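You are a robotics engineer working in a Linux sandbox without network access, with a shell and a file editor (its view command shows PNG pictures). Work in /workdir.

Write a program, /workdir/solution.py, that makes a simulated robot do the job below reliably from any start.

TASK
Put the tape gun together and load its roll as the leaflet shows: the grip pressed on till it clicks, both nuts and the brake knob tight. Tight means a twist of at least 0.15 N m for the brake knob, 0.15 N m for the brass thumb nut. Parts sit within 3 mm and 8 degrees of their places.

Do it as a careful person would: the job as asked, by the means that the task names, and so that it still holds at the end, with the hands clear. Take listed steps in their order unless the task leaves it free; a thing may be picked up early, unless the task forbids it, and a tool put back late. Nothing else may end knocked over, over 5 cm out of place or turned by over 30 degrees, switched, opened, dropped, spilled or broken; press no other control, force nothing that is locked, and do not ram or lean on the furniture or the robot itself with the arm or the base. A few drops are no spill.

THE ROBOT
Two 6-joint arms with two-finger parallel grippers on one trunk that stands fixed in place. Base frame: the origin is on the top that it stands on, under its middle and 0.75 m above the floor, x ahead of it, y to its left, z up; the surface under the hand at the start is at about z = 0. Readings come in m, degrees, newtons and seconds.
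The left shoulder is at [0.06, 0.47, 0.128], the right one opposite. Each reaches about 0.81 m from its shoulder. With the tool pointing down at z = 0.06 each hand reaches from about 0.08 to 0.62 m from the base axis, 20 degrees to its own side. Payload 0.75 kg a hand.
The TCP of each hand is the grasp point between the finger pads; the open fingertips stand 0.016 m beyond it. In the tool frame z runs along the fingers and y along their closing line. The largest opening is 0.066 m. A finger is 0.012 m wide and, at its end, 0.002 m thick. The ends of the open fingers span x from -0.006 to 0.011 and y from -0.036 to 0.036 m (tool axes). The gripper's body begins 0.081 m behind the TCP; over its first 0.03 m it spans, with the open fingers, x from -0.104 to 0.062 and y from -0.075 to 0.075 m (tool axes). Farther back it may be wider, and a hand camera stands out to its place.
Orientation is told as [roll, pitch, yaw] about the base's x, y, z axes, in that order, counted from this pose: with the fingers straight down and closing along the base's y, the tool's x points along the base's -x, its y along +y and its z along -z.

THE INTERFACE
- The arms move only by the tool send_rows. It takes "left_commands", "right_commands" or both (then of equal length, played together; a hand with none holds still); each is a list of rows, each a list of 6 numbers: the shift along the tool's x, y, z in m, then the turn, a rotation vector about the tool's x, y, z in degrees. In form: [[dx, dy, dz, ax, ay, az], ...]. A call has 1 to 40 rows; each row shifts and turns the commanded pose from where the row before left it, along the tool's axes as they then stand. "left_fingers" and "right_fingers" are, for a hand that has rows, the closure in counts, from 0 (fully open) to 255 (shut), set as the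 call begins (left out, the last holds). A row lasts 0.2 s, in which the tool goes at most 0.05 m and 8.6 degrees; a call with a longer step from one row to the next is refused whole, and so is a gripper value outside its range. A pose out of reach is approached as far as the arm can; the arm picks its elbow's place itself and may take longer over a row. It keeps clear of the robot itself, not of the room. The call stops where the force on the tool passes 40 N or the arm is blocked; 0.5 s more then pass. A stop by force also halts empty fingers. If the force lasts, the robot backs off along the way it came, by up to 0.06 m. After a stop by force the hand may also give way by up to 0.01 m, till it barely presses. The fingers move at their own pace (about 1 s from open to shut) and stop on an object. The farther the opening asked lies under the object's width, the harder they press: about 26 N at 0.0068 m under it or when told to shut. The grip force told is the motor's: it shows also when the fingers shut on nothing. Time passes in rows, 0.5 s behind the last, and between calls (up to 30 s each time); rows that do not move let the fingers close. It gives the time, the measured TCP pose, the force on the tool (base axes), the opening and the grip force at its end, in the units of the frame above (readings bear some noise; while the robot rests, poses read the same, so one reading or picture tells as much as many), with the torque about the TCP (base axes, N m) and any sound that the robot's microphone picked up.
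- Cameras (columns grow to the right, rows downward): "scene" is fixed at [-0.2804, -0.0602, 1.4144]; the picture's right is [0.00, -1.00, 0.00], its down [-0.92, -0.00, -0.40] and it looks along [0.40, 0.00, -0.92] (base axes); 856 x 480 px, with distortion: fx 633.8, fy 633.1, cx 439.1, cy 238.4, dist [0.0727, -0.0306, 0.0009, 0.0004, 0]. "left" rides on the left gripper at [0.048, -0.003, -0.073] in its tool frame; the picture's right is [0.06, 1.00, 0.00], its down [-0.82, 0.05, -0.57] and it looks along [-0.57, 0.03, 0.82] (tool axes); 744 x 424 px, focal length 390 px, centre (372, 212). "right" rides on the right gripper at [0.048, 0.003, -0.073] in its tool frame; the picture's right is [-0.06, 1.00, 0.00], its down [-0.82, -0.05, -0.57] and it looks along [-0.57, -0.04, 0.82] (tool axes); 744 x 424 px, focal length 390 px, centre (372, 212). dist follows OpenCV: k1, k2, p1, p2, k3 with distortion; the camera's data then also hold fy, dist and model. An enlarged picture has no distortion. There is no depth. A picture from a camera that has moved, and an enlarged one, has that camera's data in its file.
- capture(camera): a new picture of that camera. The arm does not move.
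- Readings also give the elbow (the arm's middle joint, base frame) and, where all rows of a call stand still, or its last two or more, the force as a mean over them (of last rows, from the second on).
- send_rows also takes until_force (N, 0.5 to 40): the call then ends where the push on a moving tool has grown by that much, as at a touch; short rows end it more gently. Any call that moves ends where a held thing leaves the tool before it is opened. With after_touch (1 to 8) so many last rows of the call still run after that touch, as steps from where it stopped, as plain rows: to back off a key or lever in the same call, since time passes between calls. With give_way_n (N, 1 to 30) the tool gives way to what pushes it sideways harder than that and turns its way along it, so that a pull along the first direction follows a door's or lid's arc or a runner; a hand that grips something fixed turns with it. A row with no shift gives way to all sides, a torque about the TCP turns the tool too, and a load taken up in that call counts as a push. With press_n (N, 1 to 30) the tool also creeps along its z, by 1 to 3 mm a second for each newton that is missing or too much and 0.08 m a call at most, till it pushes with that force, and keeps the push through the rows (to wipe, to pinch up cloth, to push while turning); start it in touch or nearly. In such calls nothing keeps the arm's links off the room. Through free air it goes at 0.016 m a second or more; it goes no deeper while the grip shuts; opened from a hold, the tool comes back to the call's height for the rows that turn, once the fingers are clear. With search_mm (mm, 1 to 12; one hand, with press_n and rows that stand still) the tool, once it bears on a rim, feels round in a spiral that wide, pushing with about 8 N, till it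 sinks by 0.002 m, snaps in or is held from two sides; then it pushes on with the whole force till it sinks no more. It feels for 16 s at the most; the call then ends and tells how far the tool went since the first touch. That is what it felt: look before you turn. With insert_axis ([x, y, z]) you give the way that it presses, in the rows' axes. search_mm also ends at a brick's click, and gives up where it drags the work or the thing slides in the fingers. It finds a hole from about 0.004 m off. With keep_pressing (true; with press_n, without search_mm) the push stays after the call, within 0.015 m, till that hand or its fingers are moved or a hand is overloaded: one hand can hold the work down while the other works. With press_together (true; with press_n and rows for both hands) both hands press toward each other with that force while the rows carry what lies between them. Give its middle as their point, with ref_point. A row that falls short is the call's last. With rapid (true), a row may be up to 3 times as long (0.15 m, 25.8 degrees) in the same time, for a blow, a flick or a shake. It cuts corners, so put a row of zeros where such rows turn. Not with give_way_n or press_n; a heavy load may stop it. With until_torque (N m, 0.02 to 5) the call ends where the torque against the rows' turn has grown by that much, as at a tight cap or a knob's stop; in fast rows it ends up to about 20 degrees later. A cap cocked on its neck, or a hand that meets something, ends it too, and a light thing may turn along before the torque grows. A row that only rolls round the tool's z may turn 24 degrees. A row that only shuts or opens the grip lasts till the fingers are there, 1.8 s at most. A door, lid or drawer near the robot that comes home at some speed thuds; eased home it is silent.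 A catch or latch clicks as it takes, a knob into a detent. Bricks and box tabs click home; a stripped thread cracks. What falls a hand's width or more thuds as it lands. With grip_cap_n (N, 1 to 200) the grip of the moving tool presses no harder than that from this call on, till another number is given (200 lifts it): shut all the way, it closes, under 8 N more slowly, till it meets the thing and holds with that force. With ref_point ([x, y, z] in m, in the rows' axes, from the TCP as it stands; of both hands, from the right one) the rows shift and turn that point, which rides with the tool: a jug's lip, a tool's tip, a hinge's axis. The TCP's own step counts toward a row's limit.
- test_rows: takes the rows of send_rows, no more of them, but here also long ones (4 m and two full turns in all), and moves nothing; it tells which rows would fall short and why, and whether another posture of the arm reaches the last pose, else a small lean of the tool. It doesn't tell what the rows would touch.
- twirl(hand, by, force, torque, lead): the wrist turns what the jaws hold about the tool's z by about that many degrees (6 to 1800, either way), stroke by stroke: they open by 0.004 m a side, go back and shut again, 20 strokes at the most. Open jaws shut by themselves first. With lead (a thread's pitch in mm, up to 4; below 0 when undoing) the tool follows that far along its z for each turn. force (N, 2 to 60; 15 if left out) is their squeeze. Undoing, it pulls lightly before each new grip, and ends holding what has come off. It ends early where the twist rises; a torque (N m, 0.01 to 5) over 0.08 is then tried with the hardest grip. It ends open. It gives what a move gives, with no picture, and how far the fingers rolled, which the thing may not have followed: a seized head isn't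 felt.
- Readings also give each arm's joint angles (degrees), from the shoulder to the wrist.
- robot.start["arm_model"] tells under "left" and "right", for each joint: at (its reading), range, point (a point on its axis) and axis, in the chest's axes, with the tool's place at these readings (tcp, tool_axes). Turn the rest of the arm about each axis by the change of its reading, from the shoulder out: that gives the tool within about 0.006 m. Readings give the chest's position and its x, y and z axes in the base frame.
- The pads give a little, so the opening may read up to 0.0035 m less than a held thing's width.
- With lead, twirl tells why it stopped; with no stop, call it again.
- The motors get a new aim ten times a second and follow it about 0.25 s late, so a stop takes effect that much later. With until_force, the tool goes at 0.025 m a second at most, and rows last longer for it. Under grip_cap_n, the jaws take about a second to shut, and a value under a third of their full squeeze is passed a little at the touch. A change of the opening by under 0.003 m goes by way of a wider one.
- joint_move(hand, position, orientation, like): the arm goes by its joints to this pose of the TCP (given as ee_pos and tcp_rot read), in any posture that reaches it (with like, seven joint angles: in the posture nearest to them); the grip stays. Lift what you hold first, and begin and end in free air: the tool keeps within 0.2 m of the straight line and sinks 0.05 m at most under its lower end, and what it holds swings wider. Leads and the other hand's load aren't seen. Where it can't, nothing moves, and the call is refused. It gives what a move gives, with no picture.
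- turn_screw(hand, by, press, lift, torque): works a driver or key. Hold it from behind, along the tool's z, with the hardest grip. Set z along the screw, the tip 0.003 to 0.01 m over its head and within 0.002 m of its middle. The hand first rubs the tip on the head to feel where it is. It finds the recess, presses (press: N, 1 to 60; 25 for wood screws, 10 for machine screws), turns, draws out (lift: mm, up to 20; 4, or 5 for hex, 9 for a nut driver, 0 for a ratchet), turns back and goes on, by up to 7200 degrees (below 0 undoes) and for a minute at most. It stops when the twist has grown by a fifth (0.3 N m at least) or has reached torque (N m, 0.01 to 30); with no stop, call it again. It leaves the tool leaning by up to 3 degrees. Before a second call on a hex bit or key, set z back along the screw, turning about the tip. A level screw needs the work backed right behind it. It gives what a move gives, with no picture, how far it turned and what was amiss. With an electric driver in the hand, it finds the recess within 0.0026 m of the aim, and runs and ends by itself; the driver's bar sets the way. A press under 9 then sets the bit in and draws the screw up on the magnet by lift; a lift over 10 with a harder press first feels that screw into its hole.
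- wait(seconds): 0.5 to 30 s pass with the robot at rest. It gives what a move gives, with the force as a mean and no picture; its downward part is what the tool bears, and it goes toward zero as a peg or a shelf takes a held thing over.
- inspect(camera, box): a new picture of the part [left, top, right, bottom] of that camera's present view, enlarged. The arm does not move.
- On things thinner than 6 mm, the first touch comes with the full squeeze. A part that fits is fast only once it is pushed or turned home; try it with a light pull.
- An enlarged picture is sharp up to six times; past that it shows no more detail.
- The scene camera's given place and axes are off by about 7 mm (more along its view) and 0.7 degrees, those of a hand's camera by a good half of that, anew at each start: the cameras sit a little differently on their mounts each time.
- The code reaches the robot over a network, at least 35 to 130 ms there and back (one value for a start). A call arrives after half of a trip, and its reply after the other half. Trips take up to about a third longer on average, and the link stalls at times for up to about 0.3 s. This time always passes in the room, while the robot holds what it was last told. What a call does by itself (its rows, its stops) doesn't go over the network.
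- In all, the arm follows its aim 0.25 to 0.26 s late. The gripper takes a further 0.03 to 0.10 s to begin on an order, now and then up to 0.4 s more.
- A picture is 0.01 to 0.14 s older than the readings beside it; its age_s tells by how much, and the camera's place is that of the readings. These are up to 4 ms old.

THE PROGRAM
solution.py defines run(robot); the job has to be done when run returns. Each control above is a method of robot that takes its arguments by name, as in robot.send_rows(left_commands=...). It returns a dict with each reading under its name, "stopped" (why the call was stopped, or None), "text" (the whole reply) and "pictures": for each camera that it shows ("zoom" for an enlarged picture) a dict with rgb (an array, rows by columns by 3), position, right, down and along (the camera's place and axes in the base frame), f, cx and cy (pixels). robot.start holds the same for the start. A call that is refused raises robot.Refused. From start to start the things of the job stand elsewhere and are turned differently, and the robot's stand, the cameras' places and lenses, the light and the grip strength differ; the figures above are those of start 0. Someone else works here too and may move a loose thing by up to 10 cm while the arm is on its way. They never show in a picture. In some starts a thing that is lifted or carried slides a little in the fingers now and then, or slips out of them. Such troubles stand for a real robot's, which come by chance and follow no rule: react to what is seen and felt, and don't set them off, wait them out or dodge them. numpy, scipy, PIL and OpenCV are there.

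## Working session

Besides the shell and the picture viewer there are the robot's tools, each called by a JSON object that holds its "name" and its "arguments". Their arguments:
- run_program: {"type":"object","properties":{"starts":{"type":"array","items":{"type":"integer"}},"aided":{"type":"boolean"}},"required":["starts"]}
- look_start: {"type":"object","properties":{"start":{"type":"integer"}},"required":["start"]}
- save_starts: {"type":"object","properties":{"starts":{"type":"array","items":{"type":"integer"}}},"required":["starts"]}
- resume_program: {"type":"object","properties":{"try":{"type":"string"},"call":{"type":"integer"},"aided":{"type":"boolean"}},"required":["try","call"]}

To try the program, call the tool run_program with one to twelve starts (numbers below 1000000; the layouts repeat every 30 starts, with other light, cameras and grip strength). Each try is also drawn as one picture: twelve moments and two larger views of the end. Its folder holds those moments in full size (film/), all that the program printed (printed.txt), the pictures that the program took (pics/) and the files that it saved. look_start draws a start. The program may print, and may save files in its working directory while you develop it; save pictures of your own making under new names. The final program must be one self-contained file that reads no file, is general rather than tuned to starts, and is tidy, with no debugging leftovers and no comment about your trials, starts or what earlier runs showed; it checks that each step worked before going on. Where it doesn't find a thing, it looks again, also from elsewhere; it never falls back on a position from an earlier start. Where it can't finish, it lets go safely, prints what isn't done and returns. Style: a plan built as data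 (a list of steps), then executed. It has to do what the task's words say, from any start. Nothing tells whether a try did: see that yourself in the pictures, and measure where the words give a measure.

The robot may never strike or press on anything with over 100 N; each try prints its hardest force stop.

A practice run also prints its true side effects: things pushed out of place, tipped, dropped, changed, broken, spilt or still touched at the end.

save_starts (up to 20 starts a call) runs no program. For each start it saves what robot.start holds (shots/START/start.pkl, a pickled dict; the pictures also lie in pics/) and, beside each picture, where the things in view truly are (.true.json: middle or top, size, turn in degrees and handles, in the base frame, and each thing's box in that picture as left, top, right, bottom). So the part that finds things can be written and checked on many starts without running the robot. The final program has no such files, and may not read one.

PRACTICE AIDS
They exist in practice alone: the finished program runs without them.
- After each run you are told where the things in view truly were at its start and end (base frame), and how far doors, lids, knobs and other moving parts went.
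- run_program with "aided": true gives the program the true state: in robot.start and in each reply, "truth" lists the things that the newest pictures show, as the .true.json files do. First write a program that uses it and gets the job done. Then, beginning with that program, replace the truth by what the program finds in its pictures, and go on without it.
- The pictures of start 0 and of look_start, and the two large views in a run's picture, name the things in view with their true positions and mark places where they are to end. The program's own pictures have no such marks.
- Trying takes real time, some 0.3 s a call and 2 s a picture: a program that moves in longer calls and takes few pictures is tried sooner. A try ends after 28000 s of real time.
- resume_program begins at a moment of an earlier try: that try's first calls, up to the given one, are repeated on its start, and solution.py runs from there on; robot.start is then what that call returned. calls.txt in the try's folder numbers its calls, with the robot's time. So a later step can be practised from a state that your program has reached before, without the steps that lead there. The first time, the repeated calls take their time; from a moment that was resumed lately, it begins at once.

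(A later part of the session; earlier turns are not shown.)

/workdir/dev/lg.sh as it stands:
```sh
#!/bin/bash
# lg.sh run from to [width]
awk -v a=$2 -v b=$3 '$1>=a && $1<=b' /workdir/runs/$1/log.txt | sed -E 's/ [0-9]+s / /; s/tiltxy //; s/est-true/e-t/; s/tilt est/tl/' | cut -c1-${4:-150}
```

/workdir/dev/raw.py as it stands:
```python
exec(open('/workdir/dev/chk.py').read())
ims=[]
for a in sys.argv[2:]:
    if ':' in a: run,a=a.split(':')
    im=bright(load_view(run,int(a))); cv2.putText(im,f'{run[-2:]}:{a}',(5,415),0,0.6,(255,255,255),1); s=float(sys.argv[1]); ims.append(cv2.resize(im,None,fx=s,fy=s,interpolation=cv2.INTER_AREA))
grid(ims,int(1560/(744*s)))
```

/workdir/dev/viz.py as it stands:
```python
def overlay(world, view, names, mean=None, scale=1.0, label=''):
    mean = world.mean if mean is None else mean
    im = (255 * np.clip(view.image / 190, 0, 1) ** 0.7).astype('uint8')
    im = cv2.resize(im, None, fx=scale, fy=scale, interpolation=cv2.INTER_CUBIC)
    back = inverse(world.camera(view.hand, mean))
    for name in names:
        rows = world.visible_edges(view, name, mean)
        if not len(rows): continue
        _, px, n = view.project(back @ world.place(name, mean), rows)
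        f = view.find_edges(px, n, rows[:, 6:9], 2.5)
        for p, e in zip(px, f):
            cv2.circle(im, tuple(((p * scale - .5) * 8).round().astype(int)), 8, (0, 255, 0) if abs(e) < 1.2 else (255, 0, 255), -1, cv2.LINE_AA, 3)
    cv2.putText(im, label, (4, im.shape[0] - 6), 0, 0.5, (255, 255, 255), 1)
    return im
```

```bash
cd /workdir; dev/lg.sh 031_start70 44 66 150 | grep -v "frame in" | cut -c1-140; dev/lg.sh 031_start73 308 330 150 | grep -v "frame in" | cut -c1-140;  python3 dev/raw.py 0.7 031_start70:50 53 031_start73:315 318
```

```text
50 settle miss [-0.6 -0.3 0.] turn [-0. -0.1 0.2] push -5.2 aside [1.9 1.6] w 46.0 F [0.3 1.6 -1.]
51 fingers 0.0 -> 33.1 33.1
52 lift 25 z 68.3 push -8.1
53 PRINT press the grip on: the grip has slipped in the fingers
54 ! send_rows stopped in row 1 (right hand): the held thing left the tool; the commanded pose is now the measured one []
56 fingers 12.0 -> 12.2 0.0
57 lift 40 z 126.5 push -6.8
58 fingers 66.0 -> 65.7 0.0
60 travel right [198.8 13.1 172.5] yaw 0 floor 100 miss [-0.7 1.3 5.3]
61 track right fits 21 frame 0.97/235
62 travel right [199.1 -319.5 185.8] yaw -0 floor 101 miss [-1.8 -1.5 5.4]
63 discover right grip True 1.00/91 [234.6 -314.8 6.4] e-t [-5.4 -1.8 -1.6] tl 0.1 true 0 yaw -91.0
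63 discover right spring False [0.67/33] 
64 travel right [178.9 -314.8 74.5] yaw -0 floor 51 miss [0.7 0.9 3.8]
65 discover right grip True 1.00/84 [234.8 -314.4 7.8] e-t [-5.2 -1.4 -0.2] tl 0.4 true 0 yaw -91.0
66 travel right [198.9 -272.1 76.1] yaw -50 floor 52 miss [2.3 3.8 2.5]
308 approach miss [0.9 -0.6 -1.] turn [-0.3 0.5 -0.1] push 1.5 aside [1.3 -0.2] w 35.8 F [0.4 0.9 1.5]
309 sink miss [0.7 0.3 -4.1] turn [0. -0.4 -0.3] push 0.6 aside [1.7 0.3] w 35.8 F [0.3 0.9 1.7]
310 track right fits 1 side bar 0.99/97
310 side bar in None [274.7 -205.4 15.2] [0.2 0.1] yaw -87.8 e-t [4.5 -0.1 -0.8] tl 0.2 true 0 yaw -88.0
315 settle miss [0.1 -0.1 1.1] turn [0.1 -0.2 -0.] push -7.1 aside [2.3 2.7] w 35.8 F [1.2 0.6 -0.7]
316 fingers 0.0 -> 24.3 33.0
317 lift 25 z 67.6 push -14.4
318 PRINT put the side bar on: the side bar has slipped in the fingers
319 ! send_rows stopped in row 1 (right hand): the held thing left the tool; the commanded pose is now the measured one []
321 fingers 12.0 -> 12.0 0.0
322 lift 40 z 122.7 push -9.4
323 fingers 66.0 -> 65.6 0.0
325 travel right [236.4 10.7 166.6] yaw 0 floor 101 miss [-0.4 0.8 3.6]
326 track right fits 1 frame 0.97/133, grip 1.00/60, guide roller 0.98/71, press roller 0.94/68, wiper 1.00/129
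326 wiper in frame [-4.3 -113.8 5.] [-0.3 0.1] yaw 0.1 e-t [3.3 -0.6 1.] tl 0.3 true 0 yaw -90.0
327 travel right [235.9 -199.4 179.9] yaw -0 floor 101 miss [0.2 -3.2 11.5]
328 discover right side bar True 1.00/135 [273.7 -208.5 14.3] e-t [5.4 0.1 -1.7] tl 0.3 true 0 yaw -87.0
328 discover right spring False [0.69/34] 
329 travel right [220. -204. 75.] yaw -0 floor 51 miss [-0.4 1.4 8.3]
330 discover right side bar True 1.00/121 [273.5 -208. 14.9] e-t [5.3 0.5 -1.1] tl 0.2 true 0 yaw -87.0Traceback (most recent call last):
  File "/workdir/dev/raw.py", line 5, in <module>
    im=bright(load_view(run,int(a))); cv2.putText(im,f'{run[-2:]}:{a}',(5,415),0,0.6,(255,255,255),1); s=float(sys.argv[1]); ims.append(cv2.resize(im,None,fx=s,fy=s,interpolation=cv2.INTER_AREA))
              ~~~~~~~~~^^^^^^^^^^^^
  File "<string>", line 8, in load_view
ValueError: 50 is not in list
```

```bash
cd /workdir && ls dev dev/src runs | head -100 && wc -l dev/src/*.py && cat dev/build.py
```

```text
dev:
build.py
chk.py
core.py
exbase.py
fitfinger.py
fitfinger2.py
fitframe.py
fitframe2.py
fitkin.py
fitshape.py
geo.py
hooks.py
lg.sh
lint.py
ov.py
raw.py
rawc.py
sheet.py
slides.py
slides2.py
src
src_v1
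src_v2
src_v3
src_v4
src_v5
src_v5b
stat.py
sub.py
t_find.py
t_guise.py
t_hand.py
t_pick.py
t_replay.py
t_seat.py
t_seat2.py
t_vant.py
viz.py
x

dev/src:
a_geometry.py
b_shapes.py
c_world.py
d_arm.py
e_job.py
f_plan.py

runs:
003_start4
004_start4
005_start4
006_start4
007_start17
007_start24
007_start9
008_start17
009_start4
010_start17
010_start2
011_start4
011_start9
012_start17
012_start4
013_start4
014_start4
015_start0
017_start1
017_start15
017_start24
017_start5
018_start24
019_start24
020_start30
020_start31
020_start32
020_start33
020_start34
020_start35
020_start36
020_start37
020_start38
020_start39
020_start40
020_start41
021_start24
022_start24
023_start42
023_start43
023_start44
023_start45
023_start46
023_start47
023_start48
023_start49
023_start50
023_start51
023_start52
023_start53
  148 dev/src/a_geometry.py
  321 dev/src/b_shapes.py
  377 dev/src/c_world.py
  204 dev/src/d_arm.py
  761 dev/src/e_job.py
   57 dev/src/f_plan.py
 1868 total
"""build.py final | build.py dev 'STEPS=range(3); RESUME=None'"""
import glob, sys
src = ''.join(open(f).read().rstrip('\n') + '\n\n\n' for f in sorted(glob.glob('/workdir/dev/src/*.py'))).rstrip('\n') + '\n'
if sys.argv[1] == 'dev':
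    src += '\nSTEPS=range(21); RESUME=None; VERBOSE=False; WITHDRAW=True\n' + (sys.argv[2] if len(sys.argv) > 2 else '') + '\n' + open('/workdir/dev/viz.py').read() + open('/workdir/dev/hooks.py').read() + (open(sys.argv[3]).read() if len(sys.argv) > 3 else '')
compile(src, 'solution.py', 'exec'); open('/workdir/solution.py', 'w').write(src); print(len(src.split('\n')), 'lines')
```

```bash
cd /workdir && cat dev/src/a_geometry.py dev/src/b_shapes.py
```

```text
"""Puts the tape gun together as its leaflet shows.

The hand cameras match the outlines of known shapes. One Kalman filter holds
the places of all things together with the errors of the arms' joints and of
the cameras' mounts. The job is a list of steps (PLAN), each checked by sight
or by feel before the next begins. Lengths are in metres, in shapes in mm.
"""
import copy
import re
from dataclasses import dataclass
from itertools import chain

import cv2
import numpy as np
from scipy.spatial import ConvexHull
from scipy.spatial.transform import Rotation

MM = 0.001
DEG = np.pi / 180
HANDS = ("right", "left")
SIDE = {"left": 1, "right": -1}
OTHER = {"left": "right", "right": "left"}


class Trouble(Exception):
    """A step did not work out."""


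# ------------------------------------------------------------------ poses

def pose(rotation=np.eye(3), position=(0, 0, 0)):
    matrix = np.eye(4)
    matrix[:3, :3] = rotation
    matrix[:3, 3] = position
    return matrix


def shift(x=0.0, y=0.0, z=0.0):
    return pose(position=(x, y, z))


def about_z(angle):
    c, s = np.cos(angle), np.sin(angle)
    return np.array([[c, -s, 0, 0], [s, c, 0, 0], [0, 0, 1, 0], [0, 0, 0, 1]])


def about_y(angle):
    c, s = np.cos(angle), np.sin(angle)
    return np.array([[c, 0, s, 0], [0, 1, 0, 0], [-s, 0, c, 0], [0, 0, 0, 1]])


def motion(six):
    """The pose made of a shift and a rotation vector."""
    return pose(cv2.Rodrigues(np.array(six[3:], float))[0], six[:3])


def rotation_vector(matrix):
    return Rotation.from_matrix(matrix[:3, :3]).as_rotvec()


def inverse(matrix):
    back = matrix[:3, :3].T
    return pose(back, -back @ matrix[:3, 3])


def moved(matrix, points):
    return points @ matrix[:3, :3].T + matrix[:3, 3]


def heading(matrix):
    """The turn about the vertical, taken from the y axis: right for things and for tools."""
    return np.arctan2(-matrix[0, 1], matrix[1, 1])


def distance(a, b):
    """How far apart two poses are, seen from above."""
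    return np.linalg.norm(a[:2, 3] - b[:2, 3])


def lean(matrix):
    return np.arccos(np.clip(abs(matrix[2, 2]), 0, 1))


def wrapped(angle, period=2 * np.pi):
    return (angle + period / 2) % period - period / 2


def upright(position, yaw):
    return shift(*position) @ about_z(yaw)


def levelled(matrix):
    return upright(matrix[:3, 3], heading(matrix))


def between(a, b, share):
    turned = a[:3, :3] @ cv2.Rodrigues(rotation_vector(inverse(a) @ b) * share)[0]
    return pose(turned, a[:3, 3] + share * (b[:3, 3] - a[:3, 3]))


def turned_about(point, vector):
    return shift(*point) @ motion([0, 0, 0, *vector]) @ shift(*-np.asarray(point))


def at_height(matrix, z):
    return shift(z=z - matrix[2, 3]) @ matrix


DOWN = pose(np.diag([-1.0, 1.0, -1.0]))


# ------------------------------------------------------------- kinematics

UPPER_ARM = (0.0595, 0.0, 0.3)
FOREARM = 0.3
HAND_LENGTH = 0.2
FULL_OPENING = 0.066
TIP_Z = 0.016          # the fingertips beyond the TCP
TIP_X = 0.003          # the middle of their width


def shoulder(hand):
    return np.array([0.06, 0.47 * SIDE[hand], 0.128])


def forward(hand, q):
    return (shift(*shoulder(hand)) @ about_z(q[0]) @ about_y(q[1]) @ shift(*UPPER_ARM) @ about_y(q[2])
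            @ shift(z=FOREARM) @ about_z(q[3]) @ about_y(q[4]) @ about_z(q[5]) @ shift(z=HAND_LENGTH))


def joints_for(hand, tool):
    """The joints with the elbow up; beyond reach, those of the stretched arm."""
    wrist = (tool @ shift(z=-HAND_LENGTH))[:3, 3] - shoulder(hand)
    upper, kink = np.linalg.norm(UPPER_ARM), np.arctan2(UPPER_ARM[0], UPPER_ARM[2])
    bend = np.arccos(np.clip((wrist @ wrist - upper ** 2 - FOREARM ** 2) / (2 * upper * FOREARM), -1, 1))
    waist = np.arctan2(wrist[1], wrist[0])
    lift = (np.arctan2(np.hypot(*wrist[:2]), wrist[2]) - kink
            - np.arctan2(FOREARM * np.sin(bend), upper + FOREARM * np.cos(bend)))
    rest = (about_z(waist) @ about_y(lift + bend + kink)).T @ tool
    return np.array([waist, lift, bend + kink, np.arctan2(rest[1, 2], rest[0, 2]),
                     np.arccos(np.clip(rest[2, 2], -1, 1)), np.arctan2(rest[2, 1], -rest[2, 0])])


def within_reach(hand, tool, elbow=36):
    q = joints_for(hand, tool) / DEG
    return q[2] > elbow and 15 < q[4] < 120 and abs(q[5]) < 168 and abs(q[3]) < 80


# ----------------------------------------------------------------- shapes

# How the colour steps at an outline, inside less outside; ANY takes every step.
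ANY = (0, 0, 0)
BLUE = (-0.7, -0.1, 0.7)
RED = (0.4, -0.9, 0.15)
GREEN = (-0.4, 0.8, -0.4)
PALE = (0.2, 0.5, 0.85)
DARK = (-0.58, -0.58, -0.58)
BLACK = (-0.7, -0.7, -0.1)
STEEL = (-0.7, 0, 0.7)     # coils are full of edges: of these, the outermost one counts
DAYLIGHT = (-0.1, 0.1)
BRASS = (0.25, -1.0)


def circle(radius, x=0.0, y=0.0, corners=48):
    angles = np.arange(corners) * 2 * np.pi / corners
    return np.c_[x + radius * np.cos(angles), y + radius * np.sin(angles)]


def hull(*outlines):
    points = np.vstack(outlines)
    return points[ConvexHull(points).vertices]


def rectangle(x0, y0, x1, y1, rounding=0.0):
    if not rounding:
        return np.array([[x0, y0], [x1, y0], [x1, y1], [x0, y1]], float)
    return hull(*[circle(rounding, x, y, 16)
                  for x, y in rectangle(x0 + rounding, y0 + rounding, x1 - rounding, y1 - rounding)])


def planes_round(points):
    """The faces of the convex body round these points, as rows of normal and offset."""
    return np.unique(ConvexHull(points).equations.round(6), axis=0)


def edge_rows(points, tangents, tint, weight, rough=0.0):
    """Edge samples: place, direction (with the inside on its left), colour step, weight and roughness."""
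    rows = np.empty((len(points), 11))
    rows[:, :3], rows[:, 3:6], rows[:, 6:9], rows[:, 9], rows[:, 10] = points, tangents, tint, weight, rough
    return rows


def walk_round(corners, step):
    """Evenly spaced points on a closed outline, and its direction at each."""
    sides = np.roll(corners, -1, 0) - corners
    lengths = np.linalg.norm(sides, axis=1)
    ends = np.cumsum(lengths)
    count = max(12, round(ends[-1] / step))
    along = (np.arange(count) + 0.5) * ends[-1] / count
    side = np.searchsorted(ends, along)
    tangents = sides[side] / lengths[side, None]
    return corners[side] + sides[side] - tangents * (ends[side] - along)[:, None], tangents


class Rim:
    """A level outline that shows from everywhere above, as that of a bore."""
    planes = None

    def __init__(self, outline, z, tint=DARK, step=1.5, weight=1.0, rough=0.0):
        self.corners, self.top, self.tint, self.weight = outline * MM, z * MM, tint, weight
        self.step, self.rough = step * MM, rough * MM
        self.xy, tangents = walk_round(self.corners, self.step)
        self.normals = tangents[:, ::-1] * (1, -1)

    def level_edge(self, chosen, z, tint, weight, outward=0.0):
        normals = self.normals[chosen]
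        points = np.c_[self.xy[chosen] + normals * np.reshape(outward, (-1, 1)), np.broadcast_to(z, len(normals))]
        return edge_rows(points, np.c_[-normals[:, 1], normals[:, 0], np.zeros(len(normals))], tint, weight, self.rough)

    def edges(self, eye):
        return self.level_edge(slice(None), self.top, self.tint, self.weight)


class Well(Rim):
    """The mouth of an open bore: from afar it is dark where one looks through it to the ground."""

    def edges(self, eye):
        ground = self.xy + (self.xy - eye[:2]) * self.top / (eye[2] - self.top)
        through = np.hypot(*ground.T) < np.hypot(*self.xy.T) + 1.2 * MM
        return self.level_edge(through & (eye[2] > 0.155), self.top, self.tint, self.weight)


class Prism(Rim):
    """An upright body whose edges may be rounded (soft). The weights tell how far its near
    top edge (crease), near bottom edge (foot), far top edge and flanks are trusted."""

    def __init__(self, outline, bottom, top, tint=ANY, step=3.0, soft=0.0, crease=0.0, foot=1.0, far=1.0,
                 flank=1.0, rough=0.0):
        super().__init__(outline, top, tint, step, rough=rough)
        sides = np.roll(self.corners, -1, 0) - self.corners
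        self.side_normals = sides[:, ::-1] * (1, -1) / np.linalg.norm(sides, axis=1, keepdims=True)
        self.bottom, self.soft = bottom * MM, soft * MM
        self.crease, self.foot, self.far, self.flank = crease, foot, far, flank
        every = 3 if len(self.corners) >= 48 else 1
        wide, narrow = self.corners[::every], (self.corners - self.soft * self.side_normals)[::every]
        layers = (narrow, self.bottom), (wide, self.bottom + self.soft), (wide, self.top - self.soft), (narrow, self.top)
        self.planes = planes_round(np.vstack([np.c_[ring, np.full(len(ring), z)] for ring, z in layers]))

    def points(self):
        return np.vstack([np.c_[self.xy, np.full(len(self.xy), z)] for z in (self.bottom, self.top)])

    def edges(self, eye):
        ahead = ((eye[:2] - self.xy) * self.normals).sum(1) + self.soft
        near = ahead > 0
        rows = [self.level_edge(near, self.top, ANY, self.crease)]
        for chosen, z, weight in (~near, self.top - self.soft, self.far), (near, self.bottom + self.soft, self.foot):
            slope = np.arctan2(-ahead[chosen], eye[2] - z)
            rows.append(self.level_edge(chosen, z + self.soft * np.sin(slope), self.tint, weight,
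                                        self.soft * (np.cos(slope) - 1)))
        facing = ((eye[:2] - self.corners) * self.side_normals).sum(1) > 0
        heights = np.arange(self.bottom + self.soft + self.step, self.top - self.soft - self.step / 2, self.step)
        for corner in np.flatnonzero(facing != np.roll(facing, 1)):
            points = np.c_[np.tile(self.corners[corner], (len(heights), 1)), heights]
            rows.append(edge_rows(points, (0, 0, -1 if facing[corner] else 1), self.tint, self.flank, self.rough))
        return np.vstack(rows)


class Barrel:
    """A cylinder that lies along x with its axis at height z. Only its outline is trusted."""

    def __init__(self, radius, x0, x1, z, tint=ANY, step=2.0, rough=0.0):
        self.corners = np.vstack([np.c_[np.full(24, x), circle(radius, 0, z, 24)] for x in (x0, x1)]) * MM
        self.planes, self.tint, self.step, self.rough = planes_round(self.corners), tint, step * MM, rough * MM

    def points(self):
        return self.corners

    def edges(self, eye):
        rays = self.corners - eye
        ahead = rays.mean(0)
        right = np.cross(ahead, (1, 0, 0))
        picture = rays @ np.c_[right, np.cross(right, ahead)] / (rays @ ahead)[:, None]
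        outline = self.corners[ConvexHull(picture).vertices]
        return edge_rows(*walk_round(outline, self.step), self.tint, 1, self.rough)


class Finger:
    """One finger (side +1 or -1) in the tool's frame, with the block it grows from."""

    def __init__(self, side, opening):
        def place(points):
            return (np.array(points, float) * MM + (0, opening / 2, 0)) * (1, side, 1)

        near, far, outer = (8.4, 0, 16), (-1.65, 0, 16), (8.4, 1.65, 16)
        far_root, outer_root = (-22.9, 5.85, -44), (20.3, 28.2, -44)
        self.planes = planes_round(place([near, far, outer, (-1.65, 1.65, 16), far_root, outer_root,
                                          (20.3, 5.85, -44), (-22.9, 28.2, -44)]))
        self.root = planes_round(place([(x, y, z) for x in (-23, 23) for y in (5, 50) for z in (-68, -40)]))
        rows = []
        for a, b, shares in ((outer_root, outer, np.linspace(0.35, 0.96, 16)), (near, far, np.linspace(0.2, 0.8, 8)),
                             (far, far_root, np.linspace(0.04, 0.9, 16))):
            a, b = place([a, b])
            rows.append(edge_rows(a + np.outer(shares, b - a), side * (b - a) / np.linalg.norm(b - a), BLACK, 1))
        self.rows = np.vstack(rows)


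@dataclass
class Paint:
    """The colour on a ring round a shape's origin: log red and log blue over green, and log brightness."""
    radius: float
    z: float
    hue: tuple
    brightness: float

    def matches(self, colours):
        logs = np.log(colours + 3)
        hue = np.stack([logs[..., 0] - logs[..., 1], logs[..., 2] - logs[..., 1]], -1) - DAYLIGHT
        wanted = np.array(self.hue)
        strength = np.clip(hue @ wanted / (wanted @ wanted + 1e-9), 0.25, 1.5)
        return ((np.linalg.norm(hue - strength[..., None] * wanted, axis=-1) < 0.17 + 0.15 * np.linalg.norm(wanted))
                & (np.abs(logs.mean(-1) - np.log(80) - self.brightness) < 0.75))


class Shape:
    """The period is the turn, in degrees, after which it looks the same; 0 for a round one."""

    def __init__(self, paint, *pieces, period=0):
        self.paint, self.pieces, self.period = paint, pieces, period * DEG
        bodies = [piece for piece in pieces if piece.planes is not None]
        self.solids = [piece.planes for piece in bodies]
        self.points = np.vstack([piece.points() for piece in bodies])
        self.radius, self.height = np.hypot(*self.points.T[:2]).max(), self.points[:, 2].max()

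    def edges(self, eye):
        rows = np.vstack([piece.edges(eye) for piece in self.pieces])
        return rows[rows[:, 9] > 0]


def blocked(solids, eye, points, wider, higher):
    """Which points lie behind one of the solids, these made wider and higher by so much."""
    hidden = np.zeros(len(points), bool)
    for planes in solids:
        level = np.abs(planes[:, 2]) > 0.99
        offsets = planes[:, 3] - np.where(level, higher, wider)
        at_point, at_eye = points @ planes[:, :3].T + offsets, planes[:, :3] @ eye + offsets
        share = at_point / np.where(at_point == at_eye, 1e-12, at_point - at_eye)
        enter = np.where(at_point > 0, np.where(at_eye < 0, share, 2), 0).max(1)
        leave = np.where((at_point <= 0) & (at_eye > 0), share, 1).min(1)
        hidden |= enter < leave
    return hidden


def arm_of_bar(x, y):
    """Half of the side bar, without the edges that lie inside the other half."""
    piece = Prism(hull(circle(12), circle(12, x, y)), 0, 6, BLUE, step=2.5)
    along = piece.xy @ (x, y) / np.hypot(x, y) > 3.5 * MM
    piece.xy, piece.normals, piece.flank = piece.xy[along], piece.normals[along], 0
    return piece


# The frame has its origin under the axle and its x along the handle.
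CORNER_POST, MIDDLE_POST, INNER_POST, SHORT_POST = (-5, -128), (40, -110), (75, -72), (-5, -98)
PLATE_TOP, SHOULDER_TOP, STUD_TOP, PIN_TOP, AXLE_TOP, HANDLE_TOP, PEG_TOP = 3.8, 57, 74.5, 64.8, 96, 16, 24.5
SPRING_SEAT = 70.8
PLATE = hull(circle(33.8), circle(13.9, *CORNER_POST), circle(20, *MIDDLE_POST), circle(13.9, *INNER_POST),
             [(105.2, -12), (83, 24.7), (105, 20)])
BAR_ENDS = [np.subtract(post, MIDDLE_POST) for post in (CORNER_POST, INNER_POST)]
KNOB_ANGLES = np.arange(72) * 5 * DEG
KNOB_OUTLINE = circle(1, corners=72) * (16.75 - 1.2 * np.cos(6 * KNOB_ANGLES))[:, None]


def post(place, radius, bottom, top):
    return Prism(circle(radius, *place), bottom, top, step=4, foot=0, far=0, flank=0.7)


SHAPES = {
    "frame": Shape(
        Paint(20, PLATE_TOP, (-0.7, 0.55), -0.4),
        Prism(PLATE, 0.8, PLATE_TOP, BLUE, step=4, flank=0),
        Prism(rectangle(83.5, -11.9, 187.7, 21.9, 4), 0, HANDLE_TOP, BLACK, step=4, soft=4, foot=0, flank=0),
        post((0, 0), 3.9, PLATE_TOP, AXLE_TOP - 2), post(SHORT_POST, 4.9, PLATE_TOP, 31),
        *[post(place, 4.95, PLATE_TOP, SHOULDER_TOP) for place in (CORNER_POST, MIDDLE_POST, INNER_POST)],
        *[post(place, 2.9, SHOULDER_TOP - 1, STUD_TOP - 1) for place in (CORNER_POST, INNER_POST)],
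        *[Prism(circle(3, x, 5), HANDLE_TOP, PEG_TOP - 3, step=1.5, foot=0, far=0) for x in (103, 168)], period=360),
    "grip": Shape(
        Paint(8, 16, (1.1, 0.05), -0.4),
        Prism(rectangle(-52.6, -17, 52.6, 17, 4.5), 0, 16, RED, soft=4.5, flank=0.5), period=180),
    "guide roller": Shape(
        Paint(7.3, 52, (0, 0), 0.35),
        Prism(circle(9.1), 0, 52, step=2, soft=0.4, crease=0.3, foot=0.5), Rim(circle(5.5), 51.7)),
    "press roller": Shape(
        Paint(11, 52, (-0.07, 0.11), -1.05),
        Prism(circle(16), 0, 52, DARK, step=2.5, crease=0.3, foot=0.5), Rim(circle(5.5), 52)),
    "wiper": Shape(
        Paint(5, 52, (0.2, -1.05), -0.1),
        Prism(rectangle(-8.3, -24.8, 8.3, 24.8), 0, 52.2, step=2.5, soft=0.3, crease=0.2, foot=0.7),
        Prism(rectangle(-29.7, -21.8, -8, -19.5), 2.5, 49.8, foot=0.5, far=0.5, flank=0.5),
        Rim(circle(5.5, 0, -15), 52), Rim(circle(5.5, 0, 15), 52), period=360),
    "side bar": Shape(
        Paint(7.5, 6, (-0.95, 0.58), -0.7),
        *[arm_of_bar(*end) for end in BAR_ENDS],
        *[Rim(circle(3.5, *end), 6, ANY, weight=0.7) for end in [(0, 0)] + BAR_ENDS], period=360),
    "nut": Shape(
        Paint(8, 12.5, BRASS, -0.55),
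        Prism(circle(12), 4.9, 12.3, step=2, crease=1, foot=0.5, rough=0.25),
        Prism(circle(7), 0, 4.9, foot=0, far=0, flank=0), Rim(circle(3.2), 13, ANY, step=1)),
    "washer": Shape(
        Paint(12, 4, (-0.8, -0.35), -0.4),
        Prism(circle(20), 0, 4, GREEN, step=2.5, flank=0), Rim(circle(4.3), 4, ANY, weight=0.5)),
    "hub": Shape(
        Paint(7.7, 53, (0.7, -0.65), -0.1),
        Prism(circle(45), 0, 3, RED, step=4, flank=0),
        Prism(circle(11), 3, 53, step=2, crease=0.7, foot=0, flank=0), Rim(circle(4.3), 53)),
    "roll": Shape(
        Paint(48, 48, (0.4, -0.57), -0.35),
        Prism(circle(55), 0, 48, step=5, crease=0.5, foot=0.5), Rim(circle(41), 48, PALE, step=4),
        Rim(circle(38), 48, ANY, step=4, weight=0.5)),
    "disc": Shape(
        Paint(28, 3, (0, 0), 0.3),
        Prism(circle(43), 0, 3, PALE, step=4, flank=0),
        Prism(circle(12), 3, 10, step=2.5, foot=0, far=0.5, flank=0), Rim(circle(4.3), 10)),
    "spring": Shape(
        Paint(5.8, 11.5, (0, 0), 0.15),
        Prism(circle(6.7), 0.2, 11.8, STEEL, step=1, soft=1.1, flank=0.5, rough=0.2),
        Well(circle(4.9), 11.6, step=0.7, rough=0.45)),
    "knob": Shape(
        Paint(10, 16, (-0.08, 0.11), -1.0),
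        Prism(KNOB_OUTLINE, 4.4, 15.6, BLACK, step=2, foot=0.5, flank=0),
        Prism(circle(8), 0, 4.4, foot=0, far=0, flank=0), Rim(circle(4.3), 16, step=1), period=60),
    # Parts that have fallen over; on its side, a part has its top toward x.
    "nut upside down": Shape(
        Paint(5, 13, BRASS, -0.55),
        Prism(circle(12), 0.7, 8.1, step=2, crease=1, foot=0.5, rough=0.25),
        Prism(circle(7), 8.1, 13, step=2, crease=1, foot=0, far=0.5, flank=0), Rim(circle(3.2), 13, ANY, step=1)),
    "nut on its side": Shape(
        Paint(2.5, 23, BRASS, -0.3),
        Barrel(12, -3.7, 3.7, 12, rough=0.25), Barrel(7, -8.6, -3.7, 12, step=1.2), period=360),
    "knob upside down": Shape(
        Paint(11, 12, (-0.08, 0.11), -1.0),
        Prism(KNOB_OUTLINE[::-1, ::-1], 0.4, 11.6, BLACK, step=2, foot=0.5, flank=0),
        Prism(circle(8), 11.6, 16, step=2, crease=1, foot=0.5, far=0.5, flank=0), Rim(circle(4.3), 16, ANY, step=1),
        period=60),
    "knob on its side": Shape(
        Paint(4, 31, (-0.08, 0.11), -1.0),
        Barrel(16.9, -5.6, 5.6, 16, BLACK, rough=1), Barrel(8, -10, -5.6, 16, BLACK, step=1.2), period=360),
    "spring on its side": Shape(
        Paint(4, 12, (0, 0), 0.15), Barrel(6.1, -5.7, 5.7, 6.7, STEEL, step=1, rough=0.35), period=180),
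    "guide roller on its side": Shape(Paint(4, 17, (0, 0), 0.35), Barrel(9.1, -26, 26, 9.1), period=180),
    "press roller on its side": Shape(
        Paint(8, 30, (-0.07, 0.11), -1.05), Barrel(16, -26, 26, 16, DARK, step=2.5), period=180),
}
FALLS = (" upside down", " on its side")


def kind_of(name):
    return re.sub("first |second ", "", name)


def shape_of(name):
    return SHAPES[kind_of(name)]


def part_of(name):
    return re.sub("|".join(FALLS), "", name)


def guises(name):
    """The names of a part as it stands, and as it may lie after a fall."""
    return [name] + [name + fall for fall in FALLS if kind_of(name + fall) in SHAPES]
```

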